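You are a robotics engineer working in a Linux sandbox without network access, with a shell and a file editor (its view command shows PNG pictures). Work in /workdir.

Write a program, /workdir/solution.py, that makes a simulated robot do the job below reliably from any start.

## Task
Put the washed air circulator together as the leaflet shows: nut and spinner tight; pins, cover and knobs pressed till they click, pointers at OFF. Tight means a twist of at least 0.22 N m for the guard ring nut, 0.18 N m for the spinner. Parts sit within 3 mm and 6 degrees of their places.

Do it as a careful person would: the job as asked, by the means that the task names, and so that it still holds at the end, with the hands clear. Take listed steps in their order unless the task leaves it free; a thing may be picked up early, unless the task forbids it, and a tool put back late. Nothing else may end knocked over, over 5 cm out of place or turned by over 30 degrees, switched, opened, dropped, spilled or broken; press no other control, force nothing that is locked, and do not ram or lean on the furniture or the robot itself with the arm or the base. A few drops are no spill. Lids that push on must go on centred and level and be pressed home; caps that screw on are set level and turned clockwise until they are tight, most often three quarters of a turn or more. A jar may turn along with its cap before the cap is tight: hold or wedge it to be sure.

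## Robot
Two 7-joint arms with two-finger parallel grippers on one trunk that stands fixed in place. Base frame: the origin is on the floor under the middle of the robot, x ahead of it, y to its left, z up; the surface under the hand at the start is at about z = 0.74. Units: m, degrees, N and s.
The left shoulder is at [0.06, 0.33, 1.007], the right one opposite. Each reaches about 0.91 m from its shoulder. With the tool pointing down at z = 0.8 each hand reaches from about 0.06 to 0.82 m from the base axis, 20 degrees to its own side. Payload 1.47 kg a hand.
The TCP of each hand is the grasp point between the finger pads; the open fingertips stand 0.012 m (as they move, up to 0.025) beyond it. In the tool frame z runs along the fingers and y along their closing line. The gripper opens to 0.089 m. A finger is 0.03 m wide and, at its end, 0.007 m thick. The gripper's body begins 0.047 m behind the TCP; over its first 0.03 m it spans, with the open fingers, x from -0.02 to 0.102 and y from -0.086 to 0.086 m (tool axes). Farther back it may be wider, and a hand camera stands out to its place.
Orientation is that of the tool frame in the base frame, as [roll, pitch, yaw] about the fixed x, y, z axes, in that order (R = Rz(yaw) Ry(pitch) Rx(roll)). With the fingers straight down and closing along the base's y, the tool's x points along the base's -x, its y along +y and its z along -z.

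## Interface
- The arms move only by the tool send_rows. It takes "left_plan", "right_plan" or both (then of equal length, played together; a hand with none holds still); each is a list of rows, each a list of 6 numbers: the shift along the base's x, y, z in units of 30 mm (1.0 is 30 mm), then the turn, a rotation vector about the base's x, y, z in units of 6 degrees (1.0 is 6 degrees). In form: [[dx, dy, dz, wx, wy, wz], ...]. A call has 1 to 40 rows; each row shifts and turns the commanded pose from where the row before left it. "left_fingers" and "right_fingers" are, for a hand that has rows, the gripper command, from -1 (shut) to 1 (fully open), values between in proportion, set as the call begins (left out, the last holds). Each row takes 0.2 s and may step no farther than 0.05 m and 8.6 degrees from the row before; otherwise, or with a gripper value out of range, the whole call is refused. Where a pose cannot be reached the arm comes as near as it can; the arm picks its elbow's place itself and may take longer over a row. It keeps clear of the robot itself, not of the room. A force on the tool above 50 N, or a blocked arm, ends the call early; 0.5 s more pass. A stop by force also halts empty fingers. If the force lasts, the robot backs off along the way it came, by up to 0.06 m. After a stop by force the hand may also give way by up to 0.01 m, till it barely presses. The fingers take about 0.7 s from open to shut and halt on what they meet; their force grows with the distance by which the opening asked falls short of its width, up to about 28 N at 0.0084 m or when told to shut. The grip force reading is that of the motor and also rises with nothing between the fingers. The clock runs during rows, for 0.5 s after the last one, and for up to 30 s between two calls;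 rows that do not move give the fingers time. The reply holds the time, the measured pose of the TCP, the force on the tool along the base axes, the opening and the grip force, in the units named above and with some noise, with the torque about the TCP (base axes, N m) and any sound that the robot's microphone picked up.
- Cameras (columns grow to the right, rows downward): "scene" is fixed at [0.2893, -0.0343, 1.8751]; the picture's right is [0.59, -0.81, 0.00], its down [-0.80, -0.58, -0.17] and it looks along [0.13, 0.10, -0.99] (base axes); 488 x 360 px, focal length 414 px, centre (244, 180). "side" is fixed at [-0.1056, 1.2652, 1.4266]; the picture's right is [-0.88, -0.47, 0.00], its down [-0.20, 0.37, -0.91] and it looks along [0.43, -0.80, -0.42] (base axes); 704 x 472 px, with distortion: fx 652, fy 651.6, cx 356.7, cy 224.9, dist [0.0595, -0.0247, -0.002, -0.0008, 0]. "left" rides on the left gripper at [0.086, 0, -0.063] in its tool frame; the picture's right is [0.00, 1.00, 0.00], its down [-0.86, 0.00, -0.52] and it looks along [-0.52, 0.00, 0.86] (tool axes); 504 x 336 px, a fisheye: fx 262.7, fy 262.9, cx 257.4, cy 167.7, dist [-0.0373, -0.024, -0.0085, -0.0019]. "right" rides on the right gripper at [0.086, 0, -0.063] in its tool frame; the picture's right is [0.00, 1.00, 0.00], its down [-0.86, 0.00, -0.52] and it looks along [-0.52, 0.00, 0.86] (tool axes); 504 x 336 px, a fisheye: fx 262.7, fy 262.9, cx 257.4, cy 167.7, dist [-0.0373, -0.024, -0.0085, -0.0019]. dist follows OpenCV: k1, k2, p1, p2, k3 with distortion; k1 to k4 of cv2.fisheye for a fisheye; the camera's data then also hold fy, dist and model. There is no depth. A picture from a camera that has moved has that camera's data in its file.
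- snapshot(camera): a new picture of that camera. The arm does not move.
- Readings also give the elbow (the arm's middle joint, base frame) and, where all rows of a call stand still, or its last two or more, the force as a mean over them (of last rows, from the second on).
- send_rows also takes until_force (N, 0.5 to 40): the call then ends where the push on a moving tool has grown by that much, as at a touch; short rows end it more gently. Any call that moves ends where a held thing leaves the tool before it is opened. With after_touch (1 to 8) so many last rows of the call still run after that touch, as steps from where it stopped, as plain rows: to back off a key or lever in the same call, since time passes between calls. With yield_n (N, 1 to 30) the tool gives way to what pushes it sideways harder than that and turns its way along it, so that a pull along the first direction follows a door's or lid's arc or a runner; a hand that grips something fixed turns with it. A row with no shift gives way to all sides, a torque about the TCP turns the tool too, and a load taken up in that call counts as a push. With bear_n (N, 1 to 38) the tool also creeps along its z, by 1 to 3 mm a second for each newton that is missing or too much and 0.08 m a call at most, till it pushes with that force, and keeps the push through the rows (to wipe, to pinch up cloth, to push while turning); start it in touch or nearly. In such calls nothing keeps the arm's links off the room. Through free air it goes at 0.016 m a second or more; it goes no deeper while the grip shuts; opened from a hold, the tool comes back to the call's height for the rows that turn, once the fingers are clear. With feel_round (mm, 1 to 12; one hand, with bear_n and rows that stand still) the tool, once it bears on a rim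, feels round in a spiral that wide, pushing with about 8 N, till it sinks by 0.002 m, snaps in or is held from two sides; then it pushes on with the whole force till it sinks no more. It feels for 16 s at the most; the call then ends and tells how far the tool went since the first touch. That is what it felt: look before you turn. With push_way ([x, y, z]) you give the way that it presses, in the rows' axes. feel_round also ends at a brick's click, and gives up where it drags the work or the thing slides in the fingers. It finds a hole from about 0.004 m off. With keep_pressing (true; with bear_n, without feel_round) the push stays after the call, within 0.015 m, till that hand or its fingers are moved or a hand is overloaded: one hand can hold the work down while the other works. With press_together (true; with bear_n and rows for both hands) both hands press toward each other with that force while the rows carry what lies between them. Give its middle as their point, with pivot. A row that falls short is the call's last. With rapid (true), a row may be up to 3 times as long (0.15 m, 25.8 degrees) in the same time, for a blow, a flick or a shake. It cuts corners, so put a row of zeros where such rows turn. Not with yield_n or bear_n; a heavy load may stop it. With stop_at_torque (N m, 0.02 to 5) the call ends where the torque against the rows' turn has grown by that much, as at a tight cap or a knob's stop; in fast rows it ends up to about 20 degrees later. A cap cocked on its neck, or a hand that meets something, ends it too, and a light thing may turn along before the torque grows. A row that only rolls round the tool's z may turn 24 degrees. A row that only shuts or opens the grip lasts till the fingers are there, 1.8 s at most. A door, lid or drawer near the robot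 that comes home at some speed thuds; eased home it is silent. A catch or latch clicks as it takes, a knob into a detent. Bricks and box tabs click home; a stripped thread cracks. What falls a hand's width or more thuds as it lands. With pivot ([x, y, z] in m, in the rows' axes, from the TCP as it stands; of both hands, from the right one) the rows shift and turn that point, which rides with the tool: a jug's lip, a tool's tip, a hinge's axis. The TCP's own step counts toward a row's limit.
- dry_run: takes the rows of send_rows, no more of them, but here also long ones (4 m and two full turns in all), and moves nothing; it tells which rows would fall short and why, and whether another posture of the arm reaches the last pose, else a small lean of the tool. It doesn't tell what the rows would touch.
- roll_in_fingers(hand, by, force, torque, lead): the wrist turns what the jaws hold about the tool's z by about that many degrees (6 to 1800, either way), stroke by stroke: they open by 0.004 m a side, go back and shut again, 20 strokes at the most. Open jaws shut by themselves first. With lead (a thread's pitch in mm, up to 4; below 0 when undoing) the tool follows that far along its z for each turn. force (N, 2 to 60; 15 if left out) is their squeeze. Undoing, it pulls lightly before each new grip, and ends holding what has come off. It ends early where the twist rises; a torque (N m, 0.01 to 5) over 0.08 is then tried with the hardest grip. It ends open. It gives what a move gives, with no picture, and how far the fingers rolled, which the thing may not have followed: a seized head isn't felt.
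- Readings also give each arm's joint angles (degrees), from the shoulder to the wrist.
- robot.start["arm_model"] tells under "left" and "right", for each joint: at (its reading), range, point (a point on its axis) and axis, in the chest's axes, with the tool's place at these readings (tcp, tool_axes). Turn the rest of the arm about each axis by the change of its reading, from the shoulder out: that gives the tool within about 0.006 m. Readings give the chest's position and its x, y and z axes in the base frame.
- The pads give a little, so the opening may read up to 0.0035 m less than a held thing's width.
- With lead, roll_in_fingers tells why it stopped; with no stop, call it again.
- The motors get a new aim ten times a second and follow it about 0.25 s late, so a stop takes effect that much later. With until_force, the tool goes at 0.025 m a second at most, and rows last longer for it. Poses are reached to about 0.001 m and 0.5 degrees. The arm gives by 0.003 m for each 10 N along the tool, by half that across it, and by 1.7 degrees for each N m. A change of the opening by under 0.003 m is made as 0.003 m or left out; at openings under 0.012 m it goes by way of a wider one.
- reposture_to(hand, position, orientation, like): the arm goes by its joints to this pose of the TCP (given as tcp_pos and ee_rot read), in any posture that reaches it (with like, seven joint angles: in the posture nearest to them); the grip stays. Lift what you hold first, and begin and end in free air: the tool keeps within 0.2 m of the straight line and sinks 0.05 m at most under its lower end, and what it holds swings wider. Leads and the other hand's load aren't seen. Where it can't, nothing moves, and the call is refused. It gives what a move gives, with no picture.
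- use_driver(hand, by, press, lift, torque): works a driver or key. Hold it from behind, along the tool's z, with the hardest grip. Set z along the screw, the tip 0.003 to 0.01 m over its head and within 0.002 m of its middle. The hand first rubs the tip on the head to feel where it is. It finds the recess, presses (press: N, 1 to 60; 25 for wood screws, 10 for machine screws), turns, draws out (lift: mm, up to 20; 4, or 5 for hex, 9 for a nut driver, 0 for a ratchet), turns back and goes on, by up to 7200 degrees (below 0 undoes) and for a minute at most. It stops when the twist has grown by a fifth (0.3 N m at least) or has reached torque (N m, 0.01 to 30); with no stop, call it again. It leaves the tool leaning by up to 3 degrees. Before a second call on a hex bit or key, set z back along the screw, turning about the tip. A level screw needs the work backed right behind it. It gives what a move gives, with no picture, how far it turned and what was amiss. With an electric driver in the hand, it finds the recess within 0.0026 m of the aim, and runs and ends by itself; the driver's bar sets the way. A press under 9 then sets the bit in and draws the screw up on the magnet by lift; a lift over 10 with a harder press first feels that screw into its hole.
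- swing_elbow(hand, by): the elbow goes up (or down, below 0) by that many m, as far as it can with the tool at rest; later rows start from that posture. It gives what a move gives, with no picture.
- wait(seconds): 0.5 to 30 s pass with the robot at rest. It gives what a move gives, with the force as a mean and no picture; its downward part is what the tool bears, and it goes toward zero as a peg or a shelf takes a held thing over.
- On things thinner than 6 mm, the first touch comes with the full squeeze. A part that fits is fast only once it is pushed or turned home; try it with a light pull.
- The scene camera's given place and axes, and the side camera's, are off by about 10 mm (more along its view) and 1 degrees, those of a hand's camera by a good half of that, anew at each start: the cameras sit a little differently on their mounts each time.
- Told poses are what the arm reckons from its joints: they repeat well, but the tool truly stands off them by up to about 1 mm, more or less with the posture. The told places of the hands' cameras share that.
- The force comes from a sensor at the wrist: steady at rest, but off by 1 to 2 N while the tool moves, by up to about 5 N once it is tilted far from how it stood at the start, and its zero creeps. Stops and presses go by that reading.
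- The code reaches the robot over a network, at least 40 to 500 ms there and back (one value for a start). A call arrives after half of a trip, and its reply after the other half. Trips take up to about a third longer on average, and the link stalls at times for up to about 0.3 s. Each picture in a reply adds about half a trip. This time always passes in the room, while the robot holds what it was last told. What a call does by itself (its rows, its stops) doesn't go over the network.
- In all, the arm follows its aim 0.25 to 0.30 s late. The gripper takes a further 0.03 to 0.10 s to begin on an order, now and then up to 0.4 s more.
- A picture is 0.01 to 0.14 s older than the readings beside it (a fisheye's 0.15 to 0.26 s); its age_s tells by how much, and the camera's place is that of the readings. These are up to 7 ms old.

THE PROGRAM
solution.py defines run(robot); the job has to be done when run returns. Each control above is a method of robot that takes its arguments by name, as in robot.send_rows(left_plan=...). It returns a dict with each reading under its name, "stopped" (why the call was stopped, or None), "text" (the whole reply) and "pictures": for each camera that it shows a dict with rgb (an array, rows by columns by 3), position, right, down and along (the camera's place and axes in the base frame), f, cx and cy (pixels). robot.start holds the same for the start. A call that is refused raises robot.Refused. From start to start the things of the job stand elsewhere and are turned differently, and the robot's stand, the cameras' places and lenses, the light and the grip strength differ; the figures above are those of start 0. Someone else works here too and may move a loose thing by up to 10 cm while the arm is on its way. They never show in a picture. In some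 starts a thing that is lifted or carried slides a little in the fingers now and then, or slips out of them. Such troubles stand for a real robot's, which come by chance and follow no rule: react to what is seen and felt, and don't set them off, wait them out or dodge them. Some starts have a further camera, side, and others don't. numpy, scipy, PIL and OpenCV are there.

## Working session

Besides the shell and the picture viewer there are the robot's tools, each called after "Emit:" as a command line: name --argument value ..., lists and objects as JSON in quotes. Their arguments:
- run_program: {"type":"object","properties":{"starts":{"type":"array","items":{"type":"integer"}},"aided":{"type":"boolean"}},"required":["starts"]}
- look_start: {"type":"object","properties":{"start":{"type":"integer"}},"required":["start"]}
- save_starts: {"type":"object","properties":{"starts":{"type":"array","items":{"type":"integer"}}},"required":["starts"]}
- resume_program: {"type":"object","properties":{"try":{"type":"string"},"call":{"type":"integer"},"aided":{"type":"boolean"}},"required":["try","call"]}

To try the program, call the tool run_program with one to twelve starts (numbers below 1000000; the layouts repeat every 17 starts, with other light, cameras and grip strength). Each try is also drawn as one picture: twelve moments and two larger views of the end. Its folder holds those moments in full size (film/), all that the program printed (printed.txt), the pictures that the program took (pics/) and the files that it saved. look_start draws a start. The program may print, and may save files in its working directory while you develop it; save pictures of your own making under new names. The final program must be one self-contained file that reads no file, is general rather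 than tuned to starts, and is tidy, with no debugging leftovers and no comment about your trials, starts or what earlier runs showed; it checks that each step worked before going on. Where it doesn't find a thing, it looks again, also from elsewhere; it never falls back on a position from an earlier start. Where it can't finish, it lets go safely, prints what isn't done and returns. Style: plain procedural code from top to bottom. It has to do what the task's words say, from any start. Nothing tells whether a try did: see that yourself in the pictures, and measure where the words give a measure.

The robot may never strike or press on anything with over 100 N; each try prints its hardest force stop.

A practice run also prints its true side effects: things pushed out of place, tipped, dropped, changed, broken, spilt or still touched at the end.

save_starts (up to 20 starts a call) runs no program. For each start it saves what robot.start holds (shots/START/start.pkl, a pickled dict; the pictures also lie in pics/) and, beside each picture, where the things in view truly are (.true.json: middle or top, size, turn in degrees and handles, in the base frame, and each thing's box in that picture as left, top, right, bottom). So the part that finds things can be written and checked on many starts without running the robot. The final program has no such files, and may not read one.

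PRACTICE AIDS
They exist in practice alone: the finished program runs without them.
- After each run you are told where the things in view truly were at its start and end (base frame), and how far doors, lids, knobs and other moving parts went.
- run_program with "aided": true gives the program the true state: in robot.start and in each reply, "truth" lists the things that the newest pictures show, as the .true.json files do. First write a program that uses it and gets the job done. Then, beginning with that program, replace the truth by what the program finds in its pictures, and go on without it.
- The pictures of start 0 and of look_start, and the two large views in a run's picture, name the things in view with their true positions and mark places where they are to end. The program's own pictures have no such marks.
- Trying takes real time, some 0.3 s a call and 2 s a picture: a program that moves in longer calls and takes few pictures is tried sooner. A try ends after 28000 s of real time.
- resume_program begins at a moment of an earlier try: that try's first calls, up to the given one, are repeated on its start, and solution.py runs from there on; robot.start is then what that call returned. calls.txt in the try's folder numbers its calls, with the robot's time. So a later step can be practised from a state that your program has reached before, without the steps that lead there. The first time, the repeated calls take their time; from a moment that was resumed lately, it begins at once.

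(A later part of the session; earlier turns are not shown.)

View /workdir/runs/023_start0/film.png

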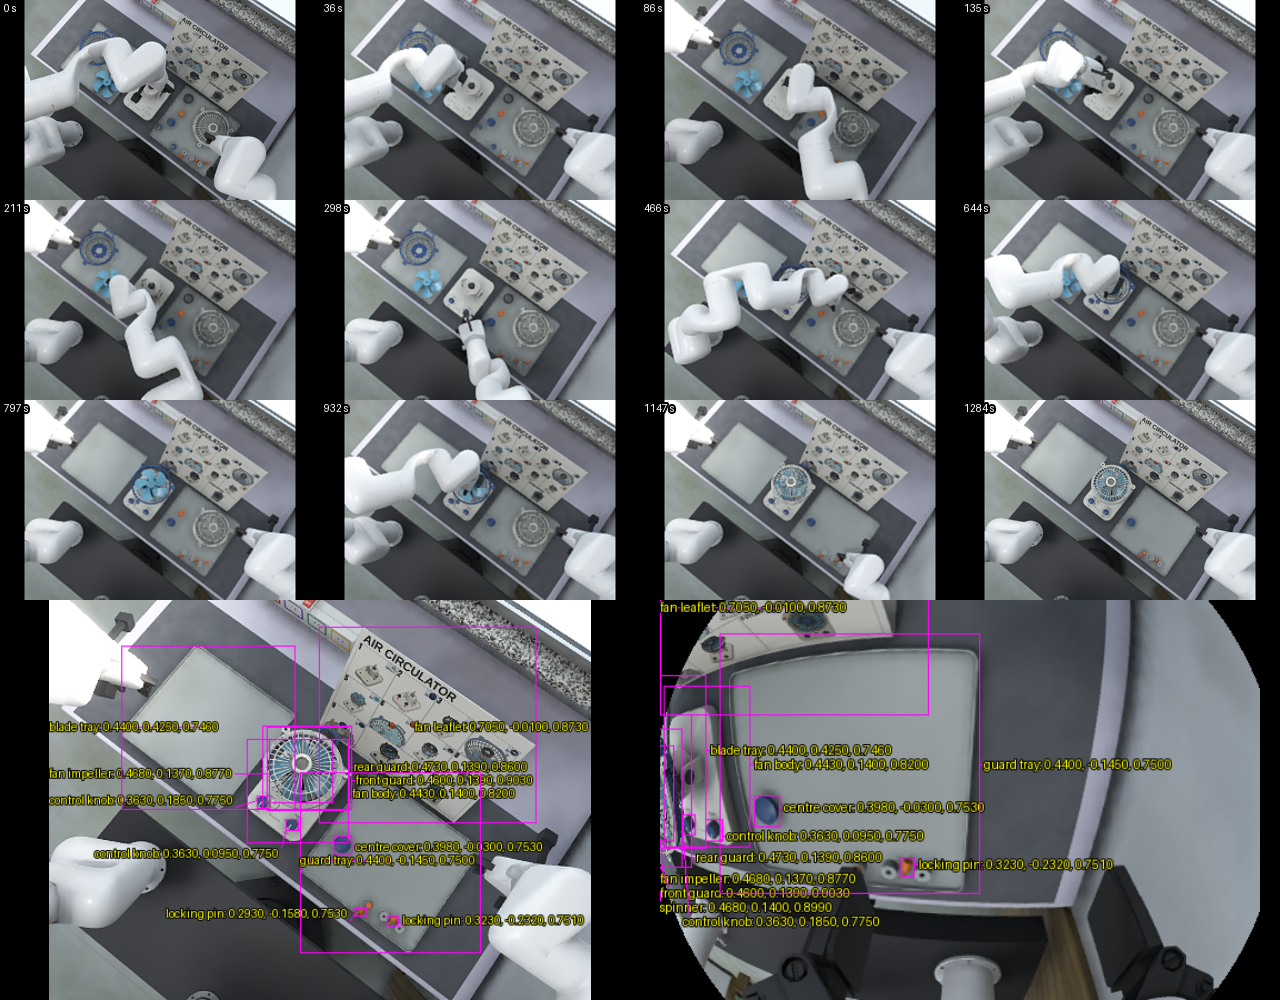

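```bash
cd /workdir && awk '/#614 /{f=1} f{print; n++} n>62{exit}' runs/023_start0/log.txt | cut -c1-230; tail -12 runs/023_start0/calls.txt | cut -c1-400
```

```text
1234.4 #614      . send r 2  (0.4984 -0.0819 0.7787 s30 l52) F [-0.8, -1.5, 2.1] Tz 0.16 o 0.022 q3 -24 q7 17 ey -0.174  
1235.7 #615      . send r 2  (0.4982 -0.0819 0.7751 s30 l52) F [-1.1, -1.6, 2.1] Tz 0.15 o 0.022 q3 -23 q7 17 ey -0.172  
1237.0 #616      . send r 2  (0.4984 -0.0817 0.7739 s30 l52) F [-0.8, -1.7, 2.0] Tz 0.19 o 0.022 q3 -23 q7 17 ey -0.172  
1238.3 #617      . send r 2  (0.4990 -0.0811 0.7728 s30 l52) F [-0.7, -1.8, 2.1] Tz 0.21 o 0.022 q3 -23 q7 17 ey -0.171  
1239.7 #618      . send r 1 {'right_fingers': -1.0} (0.4990 -0.0812 0.7728 s30 l52) F [-0.69, -1.77, 2.1] Tz 0.2 o 0.0137 q3 -23 q7 17 ey -0.171  
1239.7 #618     > regard right
1239.7 #619      fit pin moved [-0.3  0.  -0. ] share 0.79 err [-1.  -0.4  0.6] true [0.516, -0.072, 0.751] yaw -66.0/-151 tilt 91/90
1239.7 #619       in hand [ 2.8  0.1 38.1] err [-1.  -0.4  0.6] true [0.516, -0.072, 0.751] yaw -66.0/-151 tilt 91/90
1242.3 #620     . send r 6  (0.4988 -0.0819 0.8031 s30 l52) F [-0.7, -1.6, 1.8] Tz 0.17 o 0.0137 q3 -24 q7 15 ey -0.191  
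1242.3 #620    > insert right 0.006 0.0025
1247.2 #621     . send r 19  (0.3374 -0.1536 0.8036 s30 l-38) F [-0.2, -0.4, -0.2] Tz 0.01 o 0.0137 q3 19 q7 6 ey -0.278  
1247.2 #621     > regard right
1247.2 #622      fit pin moved [-0.1  0.2 -0.3] share 0.66 err [-0.  -0.2  0.1] true [0.319, -0.164, 0.785] yaw 18.0/-240 tilt 1/0
1247.2 #622      fit pin moved [-0.1  0.2  3.6] share 0.66 err [-0.  -0.2  0.1] true [0.319, -0.164, 0.785] yaw 18.0/-240 tilt 1/0
1247.2 #622      fit pin moved [-0.1  0.2 -0. ] share 0.13 err [ 0.  -0.3 -7.6] true [0.319, -0.164, 0.785] yaw 18.0/-240 tilt 1/0
1247.2 #622       in hand [ 2.8  0.1 38.1] err [ 0.1 -0.5  0.4] true [0.319, -0.164, 0.785] yaw 18.0/-240 tilt 1/0
1249.6 #623     . send r 3 {'until_force': 6} (0.3380 -0.1546 0.7963 s30 l-38) F [-0.45, -0.23, -0.29] Tz 0.03 o 0.0137 q3 19 q7 6 ey -0.278  
1250.8 #624     . send r 2  (0.3384 -0.1544 0.7937 s30 l-38) F [-0.3, -0.5, -0.4] Tz 0.0 o 0.0137 q3 19 q7 6 ey -0.277  
1252.2 #625     . send r 2  (0.3375 -0.1536 0.7917 s30 l-38) F [-0.4, -0.3, 0.0] Tz 0.02 o 0.0137 q3 19 q7 6 ey -0.277  
1253.6 #626     . send r 2  (0.3382 -0.1546 0.7898 s30 l-38) F [-0.7, -0.4, -0.2] Tz 0.02 o 0.0137 q3 19 q7 6 ey -0.277  
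1254.9 #627     . send r 2  (0.3379 -0.1537 0.7880 s30 l-38) F [-0.3, -0.7, -0.3] Tz 0.02 o 0.0137 q3 19 q7 7 ey -0.276  
1256.2 #628     . send r 2  (0.3379 -0.1536 0.7858 s30 l-38) F [-0.1, -0.5, -0.3] Tz 0.0 o 0.0137 q3 19 q7 7 ey -0.276  
1257.5 #629     . send r 2  (0.3378 -0.1537 0.7840 s30 l-38) F [-0.4, -0.5, -0.2] Tz 0.01 o 0.0137 q3 19 q7 7 ey -0.275  
1257.5 #629    > let_go right
1258.9 #630     . send r 2  (0.3378 -0.1537 0.7841 s30 l-38) F [-0.4, -0.5, -0.2] Tz 0.01 o 0.0137 q3 19 q7 7 ey -0.275  
1260.3 #631     . send r 1 {'right_fingers': -0.5112612612612613} (0.3379 -0.1537 0.7841 s30 l-38) F [-0.41, -0.48, -0.17] Tz 0.02 o 0.0216 q3 19 q7 7 ey -0.275  
1262.4 #632     . send r 6  (0.3375 -0.1540 0.8143 s30 l-38) F [-0.9, -0.4, -0.6] Tz 0.04 o 0.0216 q3 19 q7 6 ey -0.280  
1262.4 #632   > study_pins pin 1
1263.6 #633    . send r 1  (0.3378 -0.1536 0.8238 s30 l-38) F [-0.9, -0.2, -0.4] Tz 0.04 o 0.0216 q3 19 q7 6 ey -0.282  
1266.4 #634    . repo r 0  (0.3069 -0.2062 0.9375 s72 l32) F [-0.3, -0.7, 0.6] Tz 0.04 o 0.0216 q3 -0 q7 -84 ey -0.355  
1267.7 #635    . send r 2  (0.3060 -0.2068 0.9377 s72 l32) F [-0.3, -0.7, 0.7] Tz 0.04 o 0.0216 q3 -0 q7 -84 ey -0.355  
1269.2 #636    . send r 1 {'right_fingers': 1.0} (0.3059 -0.2068 0.9382 s72 l32) F [-0.3, -0.64, 0.74] Tz 0.04 o 0.0884 q3 -0 q7 -84 ey -0.355  
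1271.9 #638    . repo r 0  (0.2761 -0.1952 0.9109 s66 l23) F [-0.2, -0.4, 0.7] Tz 0.03 o 0.0884 q3 0 q7 -66 ey -0.376 stopped (right hand): the arm was blocked; the commanded pose is now the measured one {'the right forearm leant 
1271.9 #638    ! study_pins Setback('the right arm was stopped on its way: stopped (right hand): the arm was blocked; the commanded pose is now the measured one')
1271.9 #638   ! fit_pin Setback('the right arm was stopped on its way: stopped (right hand): the arm was blocked; the commanded pose is now the measured one')
1271.9 #638  > recover
1271.9 #638  > fit_pin pin 1
1271.9 #638   > find pin 1
1271.9 #638    > survey right 0
1273.3 #639     . repo r 0  (0.2834 -0.1944 0.9149 s65 l22) F [-0.5, -0.7, 0.6] Tz 0.01 o 0.0884 q3 0 q7 -64 ey -0.377 stopped (right hand): the arm was blocked; the commanded pose is now the measured one {'the right forearm leant
1273.3 #639     ! survey Setback('the right arm was stopped on its way: stopped (right hand): the arm was blocked; the commanded pose is now the measured one')
1273.3 #639    ! find Setback('the right arm was stopped on its way: stopped (right hand): the arm was blocked; the commanded pose is now the measured one')
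1273.3 #639   ! fit_pin Setback('the right arm was stopped on its way: stopped (right hand): the arm was blocked; the commanded pose is now the measured one')
1273.3 #639  > recover
1273.3 #639  > fit_pin pin 1
1273.3 #639   > find pin 1
1273.3 #639    > survey right 0
1274.7 #640     . repo r 0  (0.2909 -0.1913 0.9200 s63 l21) F [0.0, -0.3, 0.4] Tz 0.02 o 0.0884 q3 1 q7 -60 ey -0.377 stopped (right hand): the arm was blocked; the commanded pose is now the measured one {'the right forearm leant 
1274.7 #640     ! survey Setback('the right arm was stopped on its way: stopped (right hand): the arm was blocked; the commanded pose is now the measured one')
1274.7 #640    ! find Setback('the right arm was stopped on its way: stopped (right hand): the arm was blocked; the commanded pose is now the measured one')
1274.7 #640   ! fit_pin Setback('the right arm was stopped on its way: stopped (right hand): the arm was blocked; the commanded pose is now the measured one')
1274.7 #640  > recover
1274.7 #640  > fit_pin pin 1
1274.7 #640   > find pin 1
1274.7 #640    > survey right 0
1276.1 #641     . repo r 0  (0.2985 -0.1882 0.9237 s62 l20) F [-0.1, -0.4, 0.3] Tz 0.02 o 0.0884 q3 1 q7 -57 ey -0.377 stopped (right hand): the arm was blocked; the commanded pose is now the measured one {'the right forearm leant
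1276.1 #641     ! survey Setback('the right arm was stopped on its way: stopped (right hand): the arm was blocked; the commanded pose is now the measured one')
1276.1 #641    ! find Setback('the right arm was stopped on its way: stopped (right hand): the arm was blocked; the commanded pose is now the measured one')
1276.1 #641   ! fit_pin Setback('the right arm was stopped on its way: stopped (right hand): the arm was blocked; the commanded pose is now the measured one')
1276.1 #641  > recover
1276.1 #641  > fit_pin pin 1
1276.1 #641   > find pin 1
1276.1 #641    > survey right 0
635 1267.7 s send_rows
636 1269.2 s send_rows
637 1269.6 s snapshot
638 1271.9 s reposture_to
639 1273.3 s reposture_to
640 1274.7 s reposture_to
641 1276.1 s reposture_to
642 1277.6 s reposture_to
643 1279.0 s reposture_to
644 1280.3 s reposture_to
645 1282.5 s reposture_to
646 1283.8 s send_rows
```

```bash
cd /workdir && grep -n -B7 "! study_pins\|! stand_up\|! insert\|! lay_out\|! pick\|! press" runs/023_start10/log.txt | cut -c1-210 | head -100
```

```text
990-1492.0 #808      . send r 1 {'right_fingers': -1.0} (0.5487 -0.1511 0.7729 s21 l52) F [0.29, 0.4, -0.87] Tz -0.01 o 0.0137 q3 -30 q7 23 ey -0.183  
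991-1492.0 #808     > regard right
992-1492.0 #809      fit pin moved [-0.2 -0.1 -0. ] share 0.83 err [-0.5 -0.6 -0.1] true [0.567, -0.144, 0.751] yaw -73.0/-160 tilt 91/90
993-1492.0 #809       in hand [ 2.4  0.3 39.1] err [-0.5 -0.6 -0.1] true [0.567, -0.144, 0.751] yaw -73.0/-160 tilt 91/90
994-1494.6 #810     . send r 6  (0.5488 -0.1519 0.8023 s21 l52) F [0.2, 0.3, -1.5] Tz -0.01 o 0.0137 q3 -31 q7 22 ey -0.199  
995-1494.6 #810    > insert right 0.006 0.0025
996-1498.6 #811     . send r 19  (0.4608 -0.2347 0.8231 s16 l-22) F [2.2, 0.7, 0.2] Tz 0.02 o 0.0137 q3 43 q7 10 ey -0.364 stopped in row 15 (right hand): the arm was blocked; the commanded pose is now the meas
997:1498.6 #811     ! insert Setback('the right arm was stopped on its way: stopped in row 15 (right hand): the arm was blocked; the commanded pose is now the measured one')
998:1498.6 #811    ! stand_up Setback('the right arm was stopped on its way: stopped in row 15 (right hand): the arm was blocked; the commanded pose is now the measured one')
--
1052-1566.5 #854      . send r 1 {'right_fingers': -1.0} (0.5488 -0.1515 0.7738 s21 l53) F [0.3, 0.49, -0.94] Tz -0.02 o 0.0137 q3 -29 q7 22 ey -0.185  
1053-1566.5 #854     > regard right
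1054-1566.5 #855      fit pin moved [ 0.3 -0.5  0. ] share 0.69 err [-1.6 -0.5  0.6] true [0.568, -0.144, 0.751] yaw -71.0/-160 tilt 91/90
1055-1566.5 #855       in hand [ 2.2 -0.1 39.2] err [-1.6 -0.5  0.6] true [0.568, -0.144, 0.751] yaw -71.0/-160 tilt 91/90
1056-1569.1 #856     . send r 6  (0.5484 -0.1514 0.8032 s21 l53) F [0.4, 0.1, -1.3] Tz 0.02 o 0.0137 q3 -31 q7 21 ey -0.201  
1057-1569.1 #856    > insert right 0.006 0.0025
1058-1573.2 #857     . send r 19  (0.4605 -0.2350 0.8243 s17 l-21) F [2.2, 1.0, 0.2] Tz 0.04 o 0.0137 q3 44 q7 10 ey -0.365 stopped in row 15 (right hand): the arm was blocked; the commanded pose is now the mea
1059:1573.2 #857     ! insert Setback('the right arm was stopped on its way: stopped in row 15 (right hand): the arm was blocked; the commanded pose is now the measured one')
1060:1573.2 #857    ! stand_up Setback('the right arm was stopped on its way: stopped in row 15 (right hand): the arm was blocked; the commanded pose is now the measured one')
--
1114-1642.0 #900      . send r 1 {'right_fingers': -1.0} (0.5493 -0.1518 0.7744 s24 l52) F [0.29, 0.14, -0.83] Tz 0.01 o 0.0133 q3 -20 q7 15 ey -0.219  
1115-1642.0 #900     > regard right
1116-1642.0 #901      fit pin moved [-0.  -0.5  0. ] share 1.00 err [-1.3 -0.1  1.5] true [0.568, -0.144, 0.751] yaw -73.0/-157 tilt 91/90
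1117-1642.0 #901       in hand [ 2.8  0.3 39.1] err [-1.3 -0.1  1.5] true [0.568, -0.144, 0.751] yaw -73.0/-157 tilt 91/90
1118-1644.6 #902     . send r 6  (0.5490 -0.1510 0.8045 s24 l52) F [0.5, 0.5, -1.2] Tz -0.03 o 0.0133 q3 -21 q7 14 ey -0.233  
1119-1644.6 #902    > insert right 0.006 0.0025
1120-1649.0 #903     . send r 19  (0.4780 -0.2204 0.8278 s18 l-9) F [2.3, 0.6, -0.1] Tz 0.0 o 0.0133 q3 49 q7 9 ey -0.359 stopped in row 13 (right hand): the arm was blocked (forearm on something outside); the 
1121:1649.0 #903     ! insert Setback('the right arm was stopped on its way: stopped in row 13 (right hand): the arm was blocked (forearm on something outside); the commanded pose is now the measured one')
1122:1649.0 #903    ! stand_up Setback('the right arm was stopped on its way: stopped in row 13 (right hand): the arm was blocked (forearm on something outside); the commanded pose is now the measured one')
--
1324-1915.6 #1067    . send l 2  (0.6112 0.0522 0.9300 s0 l2) F [0.6, -0.4, 21.4] Tz -0.05 o 0.0 q3 1 q7 27 ey 0.247  {'hardest press of base, trunk or arm so far': '41 N'}
1325-1916.8 #1068    . send l 2  (0.6115 0.0512 0.9297 s-0 l2) F [0.9, -1.6, 23.7] Tz -0.07 o 0.0 q3 1 q7 27 ey 0.247  {'hardest press of base, trunk or arm so far': '41 N'}
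1326-1918.1 #1069    . send l 2  (0.6119 0.0498 0.9291 s-0 l2) F [1.6, -3.0, 25.4] Tz -0.08 o 0.0 q3 1 q7 27 ey 0.246  {'hardest press of base, trunk or arm so far': '41 N'}
1327-1919.3 #1070    . send l 2  (0.6127 0.0468 0.9290 s-0 l3) F [1.6, -5.0, 28.7] Tz -0.02 o 0.0 q3 1 q7 27 ey 0.246  {'hardest press of base, trunk or arm so far': '41 N'}
1328-1920.6 #1071    . send l 2  (0.6119 0.0436 0.9281 s-0 l3) F [0.2, -6.3, 30.7] Tz 0.05 o 0.0 q3 1 q7 28 ey 0.245  {'hardest press of base, trunk or arm so far': '41 N'}
1329-1921.8 #1072    . send l 2  (0.6112 0.0392 0.9265 s-0 l3) F [-1.2, -6.6, 32.6] Tz -0.02 o 0.0 q3 2 q7 28 ey 0.244  {'hardest press of base, trunk or arm so far': '41 N'}
1330-1923.5 #1073    . send l 2  (0.6058 0.0441 0.9041 s-0 l1) F [-1.1, 0.7, 4.8] Tz 0.01 o 0.0 q3 1 q7 28 ey 0.242 stopped in row 2 (left hand): the force on the tool passed its limit at 50 N (the readings are
1331:1923.5 #1073    ! press Setback('the left hand was stopped: stopped in row 2 (left hand): the force on the tool passed its limit at 50 N (the readings are from after the stop); the commanded pose is now th
--
1341-1933.8 #1079    . send l 2  (0.6073 0.0544 0.9358 s0 l-0) F [1.3, -0.7, -0.4] Tz -0.02 o 0.0 q3 1 q7 27 ey 0.246  {'hardest press of base, trunk or arm so far': '41 N'}
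1342-1935.1 #1080    . send l 2  (0.6066 0.0546 0.9329 s-0 l-0) F [1.4, -0.8, -0.4] Tz -0.03 o 0.0 q3 1 q7 27 ey 0.246  {'hardest press of base, trunk or arm so far': '41 N'}
1343-1936.3 #1081    . send l 2  (0.6067 0.0547 0.9294 s-0 l-0) F [1.4, -0.9, -0.5] Tz -0.03 o 0.0 q3 1 q7 27 ey 0.246  {'hardest press of base, trunk or arm so far': '41 N'}
1344-1937.6 #1082    . send l 2  (0.6079 0.0548 0.9267 s-0 l-0) F [1.2, -0.5, -0.1] Tz -0.02 o 0.0 q3 1 q7 27 ey 0.246  {'hardest press of base, trunk or arm so far': '41 N'}
1345-1938.8 #1083    . send l 2  (0.6069 0.0548 0.9241 s-0 l-0) F [1.3, -0.6, -0.1] Tz -0.02 o 0.0 q3 1 q7 27 ey 0.246  {'hardest press of base, trunk or arm so far': '41 N'}
1346-1940.1 #1084    . send l 2  (0.6069 0.0547 0.9206 s-0 l-0) F [1.4, -0.7, -0.3] Tz -0.03 o 0.0 q3 1 q7 27 ey 0.245  {'hardest press of base, trunk or arm so far': '41 N'}
1347-1941.9 #1085    . send l 5  (0.6067 0.0549 0.9540 s-0 l-0) F [1.0, -0.5, -0.3] Tz -0.02 o 0.0 q3 1 q7 27 ey 0.248  {'hardest press of base, trunk or arm so far': '41 N'}
1348:1941.9 #1085    ! press Setback('the pin did not click')
--
1357-1949.6 #1090    . send l 2  (0.6073 0.0545 0.9336 s0 l0) F [1.3, -0.5, -0.3] Tz -0.02 o 0.0 q3 1 q7 27 ey 0.247  {'hardest press of base, trunk or arm so far': '41 N'}
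1358-1950.8 #1091    . send l 2  (0.6073 0.0547 0.9304 s0 l0) F [1.3, -0.6, -0.3] Tz -0.02 o 0.0 q3 1 q7 27 ey 0.247  {'hardest press of base, trunk or arm so far': '41 N'}
1359-1952.1 #1092    . send l 2  (0.6074 0.0544 0.9274 s0 l0) F [1.3, -0.6, -0.5] Tz -0.02 o 0.0 q3 1 q7 27 ey 0.247  {'hardest press of base, trunk or arm so far': '41 N'}
1360-1953.3 #1093    . send l 2  (0.6060 0.0550 0.9245 s0 l0) F [1.3, -0.5, -0.3] Tz -0.01 o 0.0 q3 1 q7 27 ey 0.247  {'hardest press of base, trunk or arm so far': '41 N'}
1361-1954.6 #1094    . send l 2  (0.6073 0.0549 0.9217 s0 l0) F [1.3, -0.5, -0.5] Tz -0.02 o 0.0 q3 1 q7 27 ey 0.246  {'hardest press of base, trunk or arm so far': '41 N'}
1362-1955.8 #1095    . send l 2  (0.6071 0.0550 0.9204 s0 l0) F [1.4, -0.5, -0.3] Tz -0.02 o 0.0 q3 1 q7 27 ey 0.246  {'hardest press of base, trunk or arm so far': '41 N'}
1363-1957.7 #1096    . send l 5  (0.6066 0.0542 0.9543 s0 l0) F [1.5, -0.5, -0.3] Tz -0.03 o 0.0 q3 1 q7 27 ey 0.248  {'hardest press of base, trunk or arm so far': '41 N'}
1364:1957.7 #1096    ! press Setback('the pin did not click')
--
1372-1964.1 #1100    . send l 2  (0.6072 0.0551 0.9356 s-0 l-0) F [1.7, -0.3, -0.4] Tz -0.02 o 0.0 q3 2 q7 27 ey 0.246  {'hardest press of base, trunk or arm so far': '41 N'}
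1373-1965.4 #1101    . send l 2  (0.6073 0.0553 0.9325 s-0 l-0) F [1.5, -0.4, -0.4] Tz -0.02 o 0.0 q3 2 q7 27 ey 0.246  {'hardest press of base, trunk or arm so far': '41 N'}
1374-1966.6 #1102    . send l 2  (0.6076 0.0546 0.9299 s-0 l-0) F [1.4, -0.6, -0.6] Tz -0.01 o 0.0 q3 2 q7 27 ey 0.246  {'hardest press of base, trunk or arm so far': '41 N'}
1375-1967.9 #1103    . send l 2  (0.6065 0.0542 0.9269 s-0 l-1) F [1.5, -0.2, -0.3] Tz -0.01 o 0.0 q3 2 q7 27 ey 0.246  {'hardest press of base, trunk or arm so far': '41 N'}
1376-1969.1 #1104    . send l 2  (0.6073 0.0554 0.9241 s-0 l-0) F [1.6, -0.4, -0.5] Tz -0.02 o 0.0 q3 2 q7 27 ey 0.246  {'hardest press of base, trunk or arm so far': '41 N'}
1377-1970.4 #1105    . send l 2  (0.6074 0.0546 0.9211 s-0 l-0) F [1.5, -0.5, -0.6] Tz -0.02 o 0.0 q3 2 q7 27 ey 0.245  {'hardest press of base, trunk or arm so far': '41 N'}
1378-1972.2 #1106    . send l 5  (0.6075 0.0553 0.9538 s-0 l-0) F [1.6, -0.8, -0.8] Tz -0.02 o 0.0 q3 2 q7 27 ey 0.247  {'hardest press of base, trunk or arm so far': '41 N'}
1379:1972.2 #1106    ! press Setback('the pin did not click')
```

```bash
cd /workdir && awk '/> fit_pin/{f=1} f{print}' runs/023_start10/log.txt | grep -v " \. " | cut -c1-170 | tail -45
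```

```text
1788.9 #987     > regard right
1788.9 #988      fit pin moved [ 0.  -0.1 -0.1] share 0.70 err [-0.6  0.1  0.8] true [0.42, -0.255, 0.784] yaw 4.0/-255 tilt 2/0
1788.9 #988      fit pin moved [ 0.  -0.1  3.9] share 0.70 err [-0.6  0.1  0.8] true [0.42, -0.255, 0.784] yaw 4.0/-255 tilt 2/0
1788.9 #988      fit pin moved [ 0.  -0.  -3.9] share 0.06 err [ -0.6   0.2 -11. ] true [0.42, -0.255, 0.784] yaw 4.0/-255 tilt 2/0
1788.9 #988       in hand [ 2.4  0.1 38.5] err [-0.7  0.2  0.9] true [0.42, -0.255, 0.784] yaw 4.0/-255 tilt 2/0
1798.6 #995    > let_go right
1803.1 #998   > study_pins pin 2
1820.9 #1009      pin 2 err [ 0.3 -0.5  0.5] true [0.42, -0.254, 0.76] yaw 5.0/-90 tilt 0/0
1820.9 #1009      pin 3 err [-1.   0.4  0. ] true [0.439, -0.174, 0.751] yaw -39.0/-125 tilt 91/90
1820.9 #1009   > install pin 2 0.003 0.0015 20
1820.9 #1009    choose pin 2 cost 0.76 right (0.4148 -0.2449 0.7893 s-60 l0) (0.6195 0.0467 0.9243 s91 l0)
1820.9 #1009    > locate right
1836.1 #1016     fit front guard moved [ 0.1 -2.2  0.2] share 0.77 err [-0.4 -0.1  0.2] true [0.561, 0.14, 0.903] yaw -90.0/-90 tilt 0/0
1836.1 #1016    > pick right pin 2
1844.2 #1020     fit pin 2 moved [ 0.  -0.1  0. ] share 0.81 err [ 0.3 -0.5  0.5] true [0.42, -0.254, 0.76] yaw 5.0/-90 tilt 0/0
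1844.2 #1020     > grasp right pin 2 0.014
1855.7 #1028     > regard right
1855.7 #1029      fit pin moved [ 0.2  0.1 -0. ] share 0.52 err [-0.5 -0.4 -0.5] true [0.421, -0.254, 0.761] yaw 5.0/-90 tilt 1/0
1855.7 #1029       in hand [10.7  0.4 42.4] err [-0.5 -0.4 -0.5] true [0.421, -0.254, 0.761] yaw 5.0/-90 tilt 1/0
1858.2 #1030    > insert right 0.003 0.0015
1866.7 #1031     > regard right
1866.7 #1032      fit pin moved [ 0.1 -0.   0.5] share 0.56 err [ 0.3 -0.1  0.1] true [0.618, 0.055, 0.911] yaw 155.0/60 tilt 1/0
1866.7 #1032      fit pin moved [ 0.  -0.   4.4] share 0.52 err [ 0.3 -0.1  0. ] true [0.618, 0.055, 0.911] yaw 155.0/60 tilt 1/0
1866.7 #1032      fit pin moved [ 0.1 -0.   8.3] share 0.76 err [ 0.4 -0.1 -0.1] true [0.618, 0.055, 0.911] yaw 155.0/60 tilt 1/0
1866.7 #1032       in hand [10.7  0.4 42.4] err [ 0.3 -0.1 -0.4] true [0.618, 0.055, 0.911] yaw 155.0/60 tilt 1/0
1887.5 #1048    > let_go right
1892.1 #1051   > press pin 2
1923.5 #1073    ! press Setback('the left hand was stopped: stopped in row 2 (left hand): the force on the tool passed its limit at 50 N (the readings are from after the 
1923.5 #1073   ! fit_pin Setback('the left hand was stopped: stopped in row 2 (left hand): the force on the tool passed its limit at 50 N (the readings are from after the
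1923.5 #1073  > recover
1927.3 #1075  > fit_pin pin 2
1927.3 #1075   > press pin 2
1941.9 #1085    ! press Setback('the pin did not click')
1941.9 #1085   ! fit_pin Setback('the pin did not click')
1941.9 #1085  > recover
1941.9 #1085  > fit_pin pin 2
1941.9 #1085   > press pin 2
1957.7 #1096    ! press Setback('the pin did not click')
1957.7 #1096   ! fit_pin Setback('the pin did not click')
1957.7 #1096  > recover
1957.7 #1096  > fit_pin pin 2
1957.7 #1096   > press pin 2
1972.2 #1106    ! press Setback('the pin did not click')
1972.2 #1106   ! fit_pin Setback('the pin did not click')
1972.2 #1106  > recover
```

```bash
cd /workdir && awk '/#1030 /{f=1} f{print} /#1067 /{exit}' runs/023_start10/log.txt | sed "s/{'hardest press.*}//" | cut -c1-180
```

```text
1858.2 #1030     . send r 6  (0.4154 -0.2447 0.8194 s-60 l0) F [2.0, 0.2, 0.0] Tz 0.0 o 0.0137 q3 3 q7 73 ey -0.322  
1858.2 #1030    > insert right 0.003 0.0015
1866.7 #1031     . send r 36  (0.6180 0.0442 0.9395 s90 l0) F [2.1, 0.5, 0.3] Tz 0.01 o 0.0137 q3 15 q7 -51 ey -0.209  
1866.7 #1031     > regard right
1866.7 #1032      fit pin moved [ 0.1 -0.   0.5] share 0.56 err [ 0.3 -0.1  0.1] true [0.618, 0.055, 0.911] yaw 155.0/60 tilt 1/0
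1866.7 #1032      fit pin moved [ 0.  -0.   4.4] share 0.52 err [ 0.3 -0.1  0. ] true [0.618, 0.055, 0.911] yaw 155.0/60 tilt 1/0
1866.7 #1032      fit pin moved [ 0.1 -0.   8.3] share 0.76 err [ 0.4 -0.1 -0.1] true [0.618, 0.055, 0.911] yaw 155.0/60 tilt 1/0
1866.7 #1032       in hand [10.7  0.4 42.4] err [ 0.3 -0.1 -0.4] true [0.618, 0.055, 0.911] yaw 155.0/60 tilt 1/0
1868.8 #1033     . send r 3 {'until_force': 6} (0.6180 0.0444 0.9315 s90 l0) F [2.35, 0.36, 0.27] Tz 0.01 o 0.0137 q3 15 q7 -52 ey -0.210  
1870.1 #1034     . send r 2  (0.6180 0.0440 0.9289 s90 l0) F [2.1, 0.2, 0.1] Tz 0.01 o 0.0137 q3 15 q7 -52 ey -0.210  
1871.3 #1035     . send r 2  (0.6181 0.0441 0.9270 s90 l0) F [2.3, 0.2, 0.3] Tz 0.0 o 0.0137 q3 15 q7 -52 ey -0.210  
1872.6 #1036     . send r 2  (0.6171 0.0438 0.9255 s90 l0) F [2.4, 0.3, 0.3] Tz 0.01 o 0.0137 q3 15 q7 -52 ey -0.211  
1873.8 #1037     . send r 2  (0.6182 0.0443 0.9234 s90 l0) F [2.1, 0.2, 0.1] Tz 0.0 o 0.0137 q3 15 q7 -52 ey -0.211  
1875.1 #1038     . send r 2  (0.6180 0.0442 0.9224 s90 l0) F [2.2, 0.3, 0.2] Tz 0.01 o 0.0137 q3 15 q7 -52 ey -0.211  
1876.3 #1039    . send r 2  (0.6182 0.0442 0.9222 s90 l0) F [1.8, 1.1, 3.0] Tz 0.02 o 0.0137 q3 15 q7 -52 ey -0.211  
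1877.6 #1040    . send r 2  (0.6181 0.0442 0.9222 s90 l0) F [0.7, -0.9, 5.6] Tz 0.02 o 0.0137 q3 15 q7 -52 ey -0.211  
1878.8 #1041    . send r 2  (0.6179 0.0441 0.9222 s90 l0) F [2.0, -0.5, 7.5] Tz 0.01 o 0.0137 q3 15 q7 -52 ey -0.212  
1880.1 #1042    . send r 2  (0.6179 0.0440 0.9221 s90 l1) F [0.8, -0.4, 9.7] Tz 0.03 o 0.0137 q3 15 q7 -52 ey -0.213  
1881.3 #1043    . send r 2  (0.6177 0.0439 0.9221 s90 l1) F [1.7, -0.2, 11.9] Tz 0.01 o 0.0137 q3 15 q7 -52 ey -0.214  
1882.5 #1044    . send r 2  (0.6177 0.0438 0.9221 s90 l1) F [0.8, -0.7, 14.6] Tz 0.03 o 0.0137 q3 15 q7 -52 ey -0.214  
1883.8 #1045    . send r 2  (0.6176 0.0437 0.9221 s90 l1) F [1.7, -0.1, 15.9] Tz 0.01 o 0.0137 q3 15 q7 -52 ey -0.215  
1885.0 #1046    . send r 2  (0.6177 0.0437 0.9220 s90 l1) F [0.8, -0.8, 18.2] Tz 0.02 o 0.0137 q3 15 q7 -52 ey -0.215  
1886.3 #1047    . send r 2  (0.6175 0.0435 0.9218 s90 l1) F [2.1, 0.0, 18.8] Tz 0.01 o 0.0137 q3 15 q7 -52 ey -0.216  
1887.5 #1048    . send r 2  (0.6176 0.0435 0.9217 s90 l1) F [1.2, -0.8, 21.1] Tz 0.02 o 0.0137 q3 15 q7 -52 ey -0.216  
1887.5 #1048    > let_go right
1888.8 #1049     . send r 2  (0.6175 0.0438 0.9219 s90 l0) F [2.7, 0.6, 1.1] Tz 0.01 o 0.0137 q3 15 q7 -52 ey -0.211  
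1890.0 #1050     . send r 1 {'right_fingers': -0.5112612612612613} (0.6174 0.0435 0.9214 s90 l0) F [2.44, 0.14, 0.36] Tz 0.01 o 0.0215 q3 15 q7 -52 ey -0.211  
1892.1 #1051     . send r 6  (0.6175 0.0434 0.9516 s90 l0) F [2.4, 0.2, 0.1] Tz 0.01 o 0.0215 q3 15 q7 -52 ey -0.209  
1892.1 #1051   > press pin 2
1895.1 #1052    . repo r 0  (0.4993 -0.3103 1.0001 s3 l5) F [2.0, 0.0, -0.2] Tz 0.02 o 0.0215 q3 -2 q7 -0 ey -0.332  
1896.3 #1053    . send r 2  (0.5007 -0.3095 0.9999 s3 l5) F [2.0, 0.1, -0.3] Tz 0.01 o 0.0215 q3 -2 q7 -0 ey -0.332  
1897.4 #1054    . send l 1 {'left_fingers': -1.0} (0.3790 0.5002 0.9995 s25 l5) F [1.42, -0.67, -0.16] Tz -0.01 o 0.0 q3 -1 q7 -3 ey 0.292  
1898.5 #1055    . send l 1  (0.3789 0.5002 1.0102 s25 l5) F [1.5, -0.6, -0.4] Tz -0.01 o 0.0 q3 -1 q7 -3 ey 0.291  
1901.0 #1056    . repo l 0  (0.6066 0.0535 1.0109 s0 l-0) F [1.1, -0.2, -0.6] Tz -0.03 o 0.0 q3 1 q7 27 ey 0.248  
1902.7 #1057    . send l 4  (0.6079 0.0558 0.9511 s-0 l-0) F [1.5, -0.7, -0.4] Tz -0.01 o 0.0 q3 1 q7 27 ey 0.247  
1904.4 #1058    . send l 4 {'until_force': 6} (0.6067 0.0548 0.9392 s0 l-0) F [1.34, -0.42, -0.39] Tz -0.02 o 0.0 q3 1 q7 27 ey 0.247  
1905.6 #1059    . send l 2  (0.6076 0.0550 0.9364 s0 l0) F [1.2, -0.5, -0.4] Tz -0.02 o 0.0 q3 1 q7 27 ey 0.247  
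1906.9 #1060    . send l 2  (0.6072 0.0550 0.9331 s0 l-0) F [1.5, -0.5, -0.2] Tz -0.02 o 0.0 q3 1 q7 27 ey 0.246  
1908.1 #1061    . send l 2  (0.6066 0.0543 0.9315 s0 l0) F [1.2, -0.4, 2.0] Tz -0.02 o 0.0 q3 1 q7 27 ey 0.246  
1909.4 #1062    . send l 2  (0.6079 0.0539 0.9309 s0 l1) F [1.2, -0.2, 5.3] Tz -0.02 o 0.0 q3 1 q7 27 ey 0.246  
1910.6 #1063    . send l 2  (0.6081 0.0539 0.9306 s0 l1) F [1.1, -0.1, 8.9] Tz -0.02 o 0.0 q3 1 q7 27 ey 0.247  
1911.9 #1064    . send l 2  (0.6084 0.0538 0.9305 s0 l1) F [1.0, -1.1, 10.9] Tz -0.02 o 0.0 q3 1 q7 27 ey 0.247  
1913.1 #1065    . send l 2  (0.6095 0.0535 0.9305 s0 l1) F [2.1, -0.7, 14.3] Tz -0.03 o 0.0 q3 1 q7 27 ey 0.247  
1914.4 #1066    . send l 2  (0.6106 0.0529 0.9300 s0 l2) F [1.7, -0.4, 17.7] Tz -0.03 o 0.0 q3 1 q7 27 ey 0.247  
1915.6 #1067    . send l 2  (0.6112 0.0522 0.9300 s0 l2) F [0.6, -0.4, 21.4] Tz -0.05 o 0.0 q3 1 q7 27 ey 0.247  
```

```bash
cd /workdir && awk '/> fit_pin pin 2/{f=1} f{print}' runs/023_start7/log.txt | sed "s/{'hardest press.*}//" | awk '/> install pin 2/{g=1} g{print}' | awk '/> insert/{h=1} h{print; n++} n>70{exit}' | cut -c1-200
```

```text
1325.8 #801    > insert right 0.003 0.0015
1331.9 #802     . send r 26  (0.6617 -0.0084 0.9374 s89 l8) F [-0.2, 0.4, -0.8] Tz 0.02 o 0.0134 q3 9 q7 -62 ey -0.238  
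1331.9 #802     > regard right
1331.9 #803      fit pin moved [ 0.2 -0.  -0.4] share 0.86 err [-0.  -0.2  0.1] true [0.662, 0.006, 0.91] yaw 113.0/-1 tilt 0/0
1331.9 #803      fit pin moved [ 0.2 -0.   3.6] share 0.86 err [ 0.  -0.3  0.1] true [0.662, 0.006, 0.91] yaw 113.0/-1 tilt 0/0
1331.9 #803      fit pin moved [ 0.2 -0.   7.5] share 0.86 err [-0.  -0.3  0. ] true [0.662, 0.006, 0.91] yaw 113.0/-1 tilt 0/0
1331.9 #803       in hand [ 8.3 -0.4 42. ] err [-0.2 -0.2  0.5] true [0.662, 0.006, 0.91] yaw 113.0/-1 tilt 0/0
1333.5 #804     . send r 3 {'until_force': 6} (0.6597 -0.0085 0.9294 s89 l8) F [-0.21, 0.34, -0.8] Tz 0.01 o 0.0134 q3 9 q7 -63 ey -0.239  
1334.5 #805     . send r 2  (0.6612 -0.0085 0.9274 s89 l8) F [-0.2, 0.5, -0.8] Tz 0.01 o 0.0134 q3 9 q7 -63 ey -0.238  
1335.6 #806     . send r 2  (0.6611 -0.0084 0.9252 s89 l8) F [-0.1, 0.3, -0.8] Tz 0.01 o 0.0134 q3 9 q7 -63 ey -0.238  
1336.6 #807     . send r 2  (0.6607 -0.0078 0.9237 s89 l8) F [1.0, 0.3, 0.1] Tz 0.0 o 0.0134 q3 9 q7 -63 ey -0.238  
1337.7 #808     . send r 2  (0.6609 -0.0078 0.9228 s89 l8) F [0.0, -0.1, 1.9] Tz 0.01 o 0.0134 q3 9 q7 -63 ey -0.238  
1338.7 #809     . send r 2  (0.6610 -0.0079 0.9223 s89 l8) F [-1.6, 0.1, 3.8] Tz 0.03 o 0.0134 q3 9 q7 -63 ey -0.239  
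1339.8 #810    . send r 2  (0.6608 -0.0081 0.9220 s89 l8) F [0.5, 0.5, 4.7] Tz 0.01 o 0.0134 q3 9 q7 -63 ey -0.239  
1340.8 #811    . send r 2  (0.6609 -0.0080 0.9214 s89 l8) F [-1.7, -1.0, 7.0] Tz 0.03 o 0.0134 q3 9 q7 -63 ey -0.239  
1341.8 #812    . send r 2  (0.6608 -0.0081 0.9211 s89 l8) F [-1.3, -0.7, 8.0] Tz 0.04 o 0.0134 q3 9 q7 -63 ey -0.239  
1342.9 #813    . send r 2  (0.6606 -0.0084 0.9182 s89 l9) F [1.0, 0.9, 6.3] Tz -0.01 o 0.0134 q3 9 q7 -63 ey -0.240  
1343.9 #814    . send r 2  (0.6608 -0.0084 0.9182 s89 l9) F [-2.7, -0.6, 9.4] Tz 0.05 o 0.0134 q3 9 q7 -63 ey -0.240  
1345.0 #815    . send r 2  (0.6606 -0.0084 0.9180 s89 l9) F [-0.8, -0.1, 10.9] Tz 0.03 o 0.0134 q3 9 q7 -63 ey -0.240  
1346.0 #816    . send r 2  (0.6606 -0.0085 0.9177 s89 l9) F [-1.6, -0.7, 13.1] Tz 0.03 o 0.0134 q3 9 q7 -63 ey -0.241  
1347.0 #817    . send r 2  (0.6605 -0.0085 0.9174 s89 l9) F [-1.5, -0.5, 14.7] Tz 0.03 o 0.0134 q3 9 q7 -63 ey -0.241  
1348.1 #818    . send r 2  (0.6605 -0.0085 0.9171 s89 l9) F [-1.9, -0.7, 15.8] Tz 0.03 o 0.0134 q3 9 q7 -63 ey -0.241  
1349.2 #819    . send r 2  (0.6604 -0.0085 0.9167 s89 l9) F [-1.1, 0.2, 17.8] Tz 0.03 o 0.0134 q3 9 q7 -63 ey -0.242  
1350.2 #820    . send r 2  (0.6604 -0.0085 0.9165 s89 l9) F [-1.4, 0.1, 19.2] Tz 0.03 o 0.0134 q3 9 q7 -63 ey -0.242  
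1351.2 #821    . send r 2  (0.6602 -0.0086 0.9164 s89 l9) F [0.5, 0.3, 19.9] Tz 0.02 o 0.0134 q3 9 q7 -63 ey -0.243  
1351.2 #821    > let_go right
1352.3 #822     . send r 2  (0.6608 -0.0081 0.9166 s89 l8) F [2.8, 2.0, -0.2] Tz -0.03 o 0.0134 q3 9 q7 -63 ey -0.239  
1353.3 #823     . send r 1 {'right_fingers': -0.5180180180180181} (0.6595 -0.0088 0.9159 s89 l8) F [0.38, 0.66, -0.59] Tz 0.01 o 0.0218 q3 9 q7 -63 ey -0.239  
1355.2 #824     . send r 6  (0.6595 -0.0091 0.9460 s89 l8) F [-0.1, 0.5, -1.0] Tz 0.02 o 0.0218 q3 9 q7 -62 ey -0.239  
1355.2 #824   > press pin 2
1357.7 #825    . repo r 0  (0.5000 -0.3103 0.9996 s3 l5) F [-0.2, 0.6, -0.8] Tz 0.01 o 0.0218 q3 -3 q7 -0 ey -0.333  
1358.8 #826    . send r 2  (0.4999 -0.3100 1.0008 s3 l5) F [-0.2, 0.5, -0.8] Tz 0.01 o 0.0218 q3 -2 q7 0 ey -0.332  
1360.5 #827    . send l 1 {'left_fingers': -1.0} (0.3804 0.4998 1.0002 s25 l5) F [1.7, 1.21, -1.06] Tz -0.01 o 0.0 q3 -1 q7 -3 ey 0.293  
1361.5 #828    . send l 1  (0.3803 0.4998 1.0012 s25 l5) F [1.7, 1.1, -1.0] Tz -0.01 o 0.0 q3 -1 q7 -3 ey 0.293  
1363.7 #829    . repo l 0  (0.6673 0.0014 1.0004 s-30 l16) F [2.0, 0.8, -1.1] Tz -0.07 o 0.0 q3 0 q7 -2 ey 0.236  
1365.1 #830    . send l 4  (0.6672 0.0026 0.9511 s-30 l16) F [1.6, 1.5, -1.1] Tz -0.09 o 0.0 q3 0 q7 -2 ey 0.235  
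1366.6 #831    . send l 4 {'until_force': 6} (0.6666 0.0021 0.9400 s-30 l16) F [1.79, 1.15, -0.77] Tz -0.07 o 0.0 q3 1 q7 -2 ey 0.235  
1367.7 #832    . send l 2  (0.6670 0.0031 0.9365 s-30 l16) F [1.9, 1.1, -0.8] Tz -0.08 o 0.0 q3 1 q7 -2 ey 0.235  
1368.7 #833    . send l 2  (0.6670 0.0016 0.9336 s-30 l16) F [1.9, 1.2, -0.7] Tz -0.09 o 0.0 q3 1 q7 -2 ey 0.234  
1369.7 #834    . send l 2  (0.6681 0.0020 0.9308 s-30 l16) F [2.1, 1.2, -0.4] Tz -0.09 o 0.0 q3 1 q7 -2 ey 0.234  
1370.8 #835    . send l 2  (0.6675 0.0021 0.9306 s-30 l16) F [2.9, 1.0, 2.1] Tz -0.09 o 0.0 q3 1 q7 -2 ey 0.234  
1371.8 #836    . send l 2  (0.6682 0.0016 0.9307 s-30 l16) F [1.2, 1.6, 5.4] Tz -0.09 o 0.0 q3 1 q7 -2 ey 0.234  
1372.9 #837    . send l 2  (0.6682 0.0016 0.9306 s-30 l17) F [2.0, 0.8, 8.2] Tz -0.08 o 0.0 q3 1 q7 -2 ey 0.234  
1373.9 #838    . send l 2  (0.6685 0.0015 0.9305 s-30 l17) F [1.2, 1.2, 11.2] Tz -0.09 o 0.0 q3 1 q7 -2 ey 0.234  
1374.9 #839    . send l 2  (0.6690 0.0008 0.9302 s-30 l17) F [1.4, 1.4, 14.3] Tz -0.07 o 0.0 q3 1 q7 -2 ey 0.234  
1376.0 #840    . send l 2  (0.6694 0.0004 0.9300 s-30 l17) F [1.8, 1.2, 16.9] Tz -0.1 o 0.0 q3 1 q7 -2 ey 0.234  
1377.0 #841    . send l 2  (0.6700 0.0001 0.9300 s-30 l17) F [2.1, 0.8, 19.4] Tz -0.09 o 0.0 q3 1 q7 -2 ey 0.234  
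1378.1 #842    . send l 2  (0.6704 -0.0001 0.9298 s-30 l18) F [2.7, 0.4, 21.2] Tz -0.1 o 0.0 q3 1 q7 -2 ey 0.234  
1379.1 #843    . send l 2  (0.6715 -0.0010 0.9295 s-30 l18) F [2.8, 0.2, 23.9] Tz -0.09 o 0.0 q3 1 q7 -2 ey 0.234  
1380.2 #844    . send l 2  (0.6720 -0.0013 0.9292 s-30 l18) F [-0.6, 2.3, 27.9] Tz -0.11 o 0.0 q3 1 q7 -2 ey 0.234  
1381.2 #845    . send l 2  (0.6719 -0.0012 0.9291 s-30 l18) F [1.8, 1.2, 30.3] Tz -0.1 o 0.0 q3 1 q7 -2 ey 0.234  
1382.2 #846    . send l 2  (0.6719 -0.0014 0.9290 s-30 l18) F [0.3, 2.2, 33.6] Tz -0.13 o 0.0 q3 1 q7 -2 ey 0.234  
1383.3 #847    . send l 2  (0.6712 -0.0010 0.9274 s-30 l18) F [-1.1, 2.6, 34.4] Tz -0.13 o 0.0 q3 1 q7 -2 ey 0.234  
1384.8 #848    . send l 2  (0.6709 0.0001 0.9274 s-30 l18) F [0.1, 1.7, 2.3] Tz -0.09 o 0.0 q3 1 q7 -2 ey 0.235 stopped in row 2 (left hand): the arm was blocked; the commanded pose is now the measure
1384.8 #848    ! press Setback('the left hand was stopped: stopped in row 2 (left hand): the arm was blocked; the commanded pose is now the measured one')
1384.8 #848   ! fit_pin Setback('the left hand was stopped: stopped in row 2 (left hand): the arm was blocked; the commanded pose is now the measured one')
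1384.8 #848  > recover
1386.2 #849   . send l 1 {'left_fingers': -0.8648648648648649} (0.6718 -0.0010 0.9270 s-30 l19) F [1.67, 1.27, -0.36] Tz -0.08 o 0.0061 q3 1 q7 -2 ey 0.235  
1388.0 #850   . send l 6  (0.6717 -0.0008 0.9569 s-30 l19) F [1.9, 1.0, -0.8] Tz -0.1 o 0.0061 q3 1 q7 -2 ey 0.238  
1388.0 #850  > fit_pin pin 2
1388.0 #850   > press pin 2
1389.8 #851    . send l 1 {'left_fingers': -1.0} (0.6718 -0.0008 0.9567 s-30 l19) F [1.87, 1.17, -0.66] Tz -0.11 o 0.0 q3 1 q7 -2 ey 0.237  
1391.7 #852    . send l 6  (0.6678 0.0014 0.9505 s-30 l16) F [1.79, 1.34, -0.72] Tz -0.09 o 0.0 q3 1 q7 -2 ey 0.235  
1393.2 #853    . send l 4 {'until_force': 6} (0.6674 0.0018 0.9392 s-30 l16) F [1.8, 1.29, -0.77] Tz -0.08 o 0.0 q3 1 q7 -2 ey 0.234  
1394.2 #854    . send l 2  (0.6670 0.0023 0.9361 s-30 l16) F [1.6, 1.3, -0.7] Tz -0.08 o 0.0 q3 1 q7 -2 ey 0.234  
1395.3 #855    . send l 2  (0.6670 0.0021 0.9330 s-30 l16) F [1.8, 1.1, -0.6] Tz -0.08 o 0.0 q3 1 q7 -2 ey 0.234  
1396.3 #856    . send l 2  (0.6672 0.0023 0.9299 s-30 l16) F [1.6, 1.1, -0.7] Tz -0.08 o 0.0 q3 1 q7 -2 ey 0.234  
1397.4 #857    . send l 2  (0.6670 0.0024 0.9271 s-30 l16) F [1.8, 1.0, 0.2] Tz -0.09 o 0.0 q3 1 q7 -2 ey 0.233  
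1398.4 #858    . send l 2  (0.6670 0.0024 0.9270 s-30 l16) F [0.7, 1.7, 2.8] Tz -0.08 o 0.0 q3 1 q7 -2 ey 0.233  
1399.5 #859    . send l 2  (0.6672 0.0023 0.9269 s-30 l16) F [-0.5, 2.6, 6.3] Tz -0.09 o 0.0 q3 1 q7 -2 ey 0.233  
1400.5 #860    . send l 2  (0.6672 0.0023 0.9268 s-30 l16) F [-0.1, 1.9, 9.3] Tz -0.09 o 0.0 q3 1 q7 -2 ey 0.234  
```

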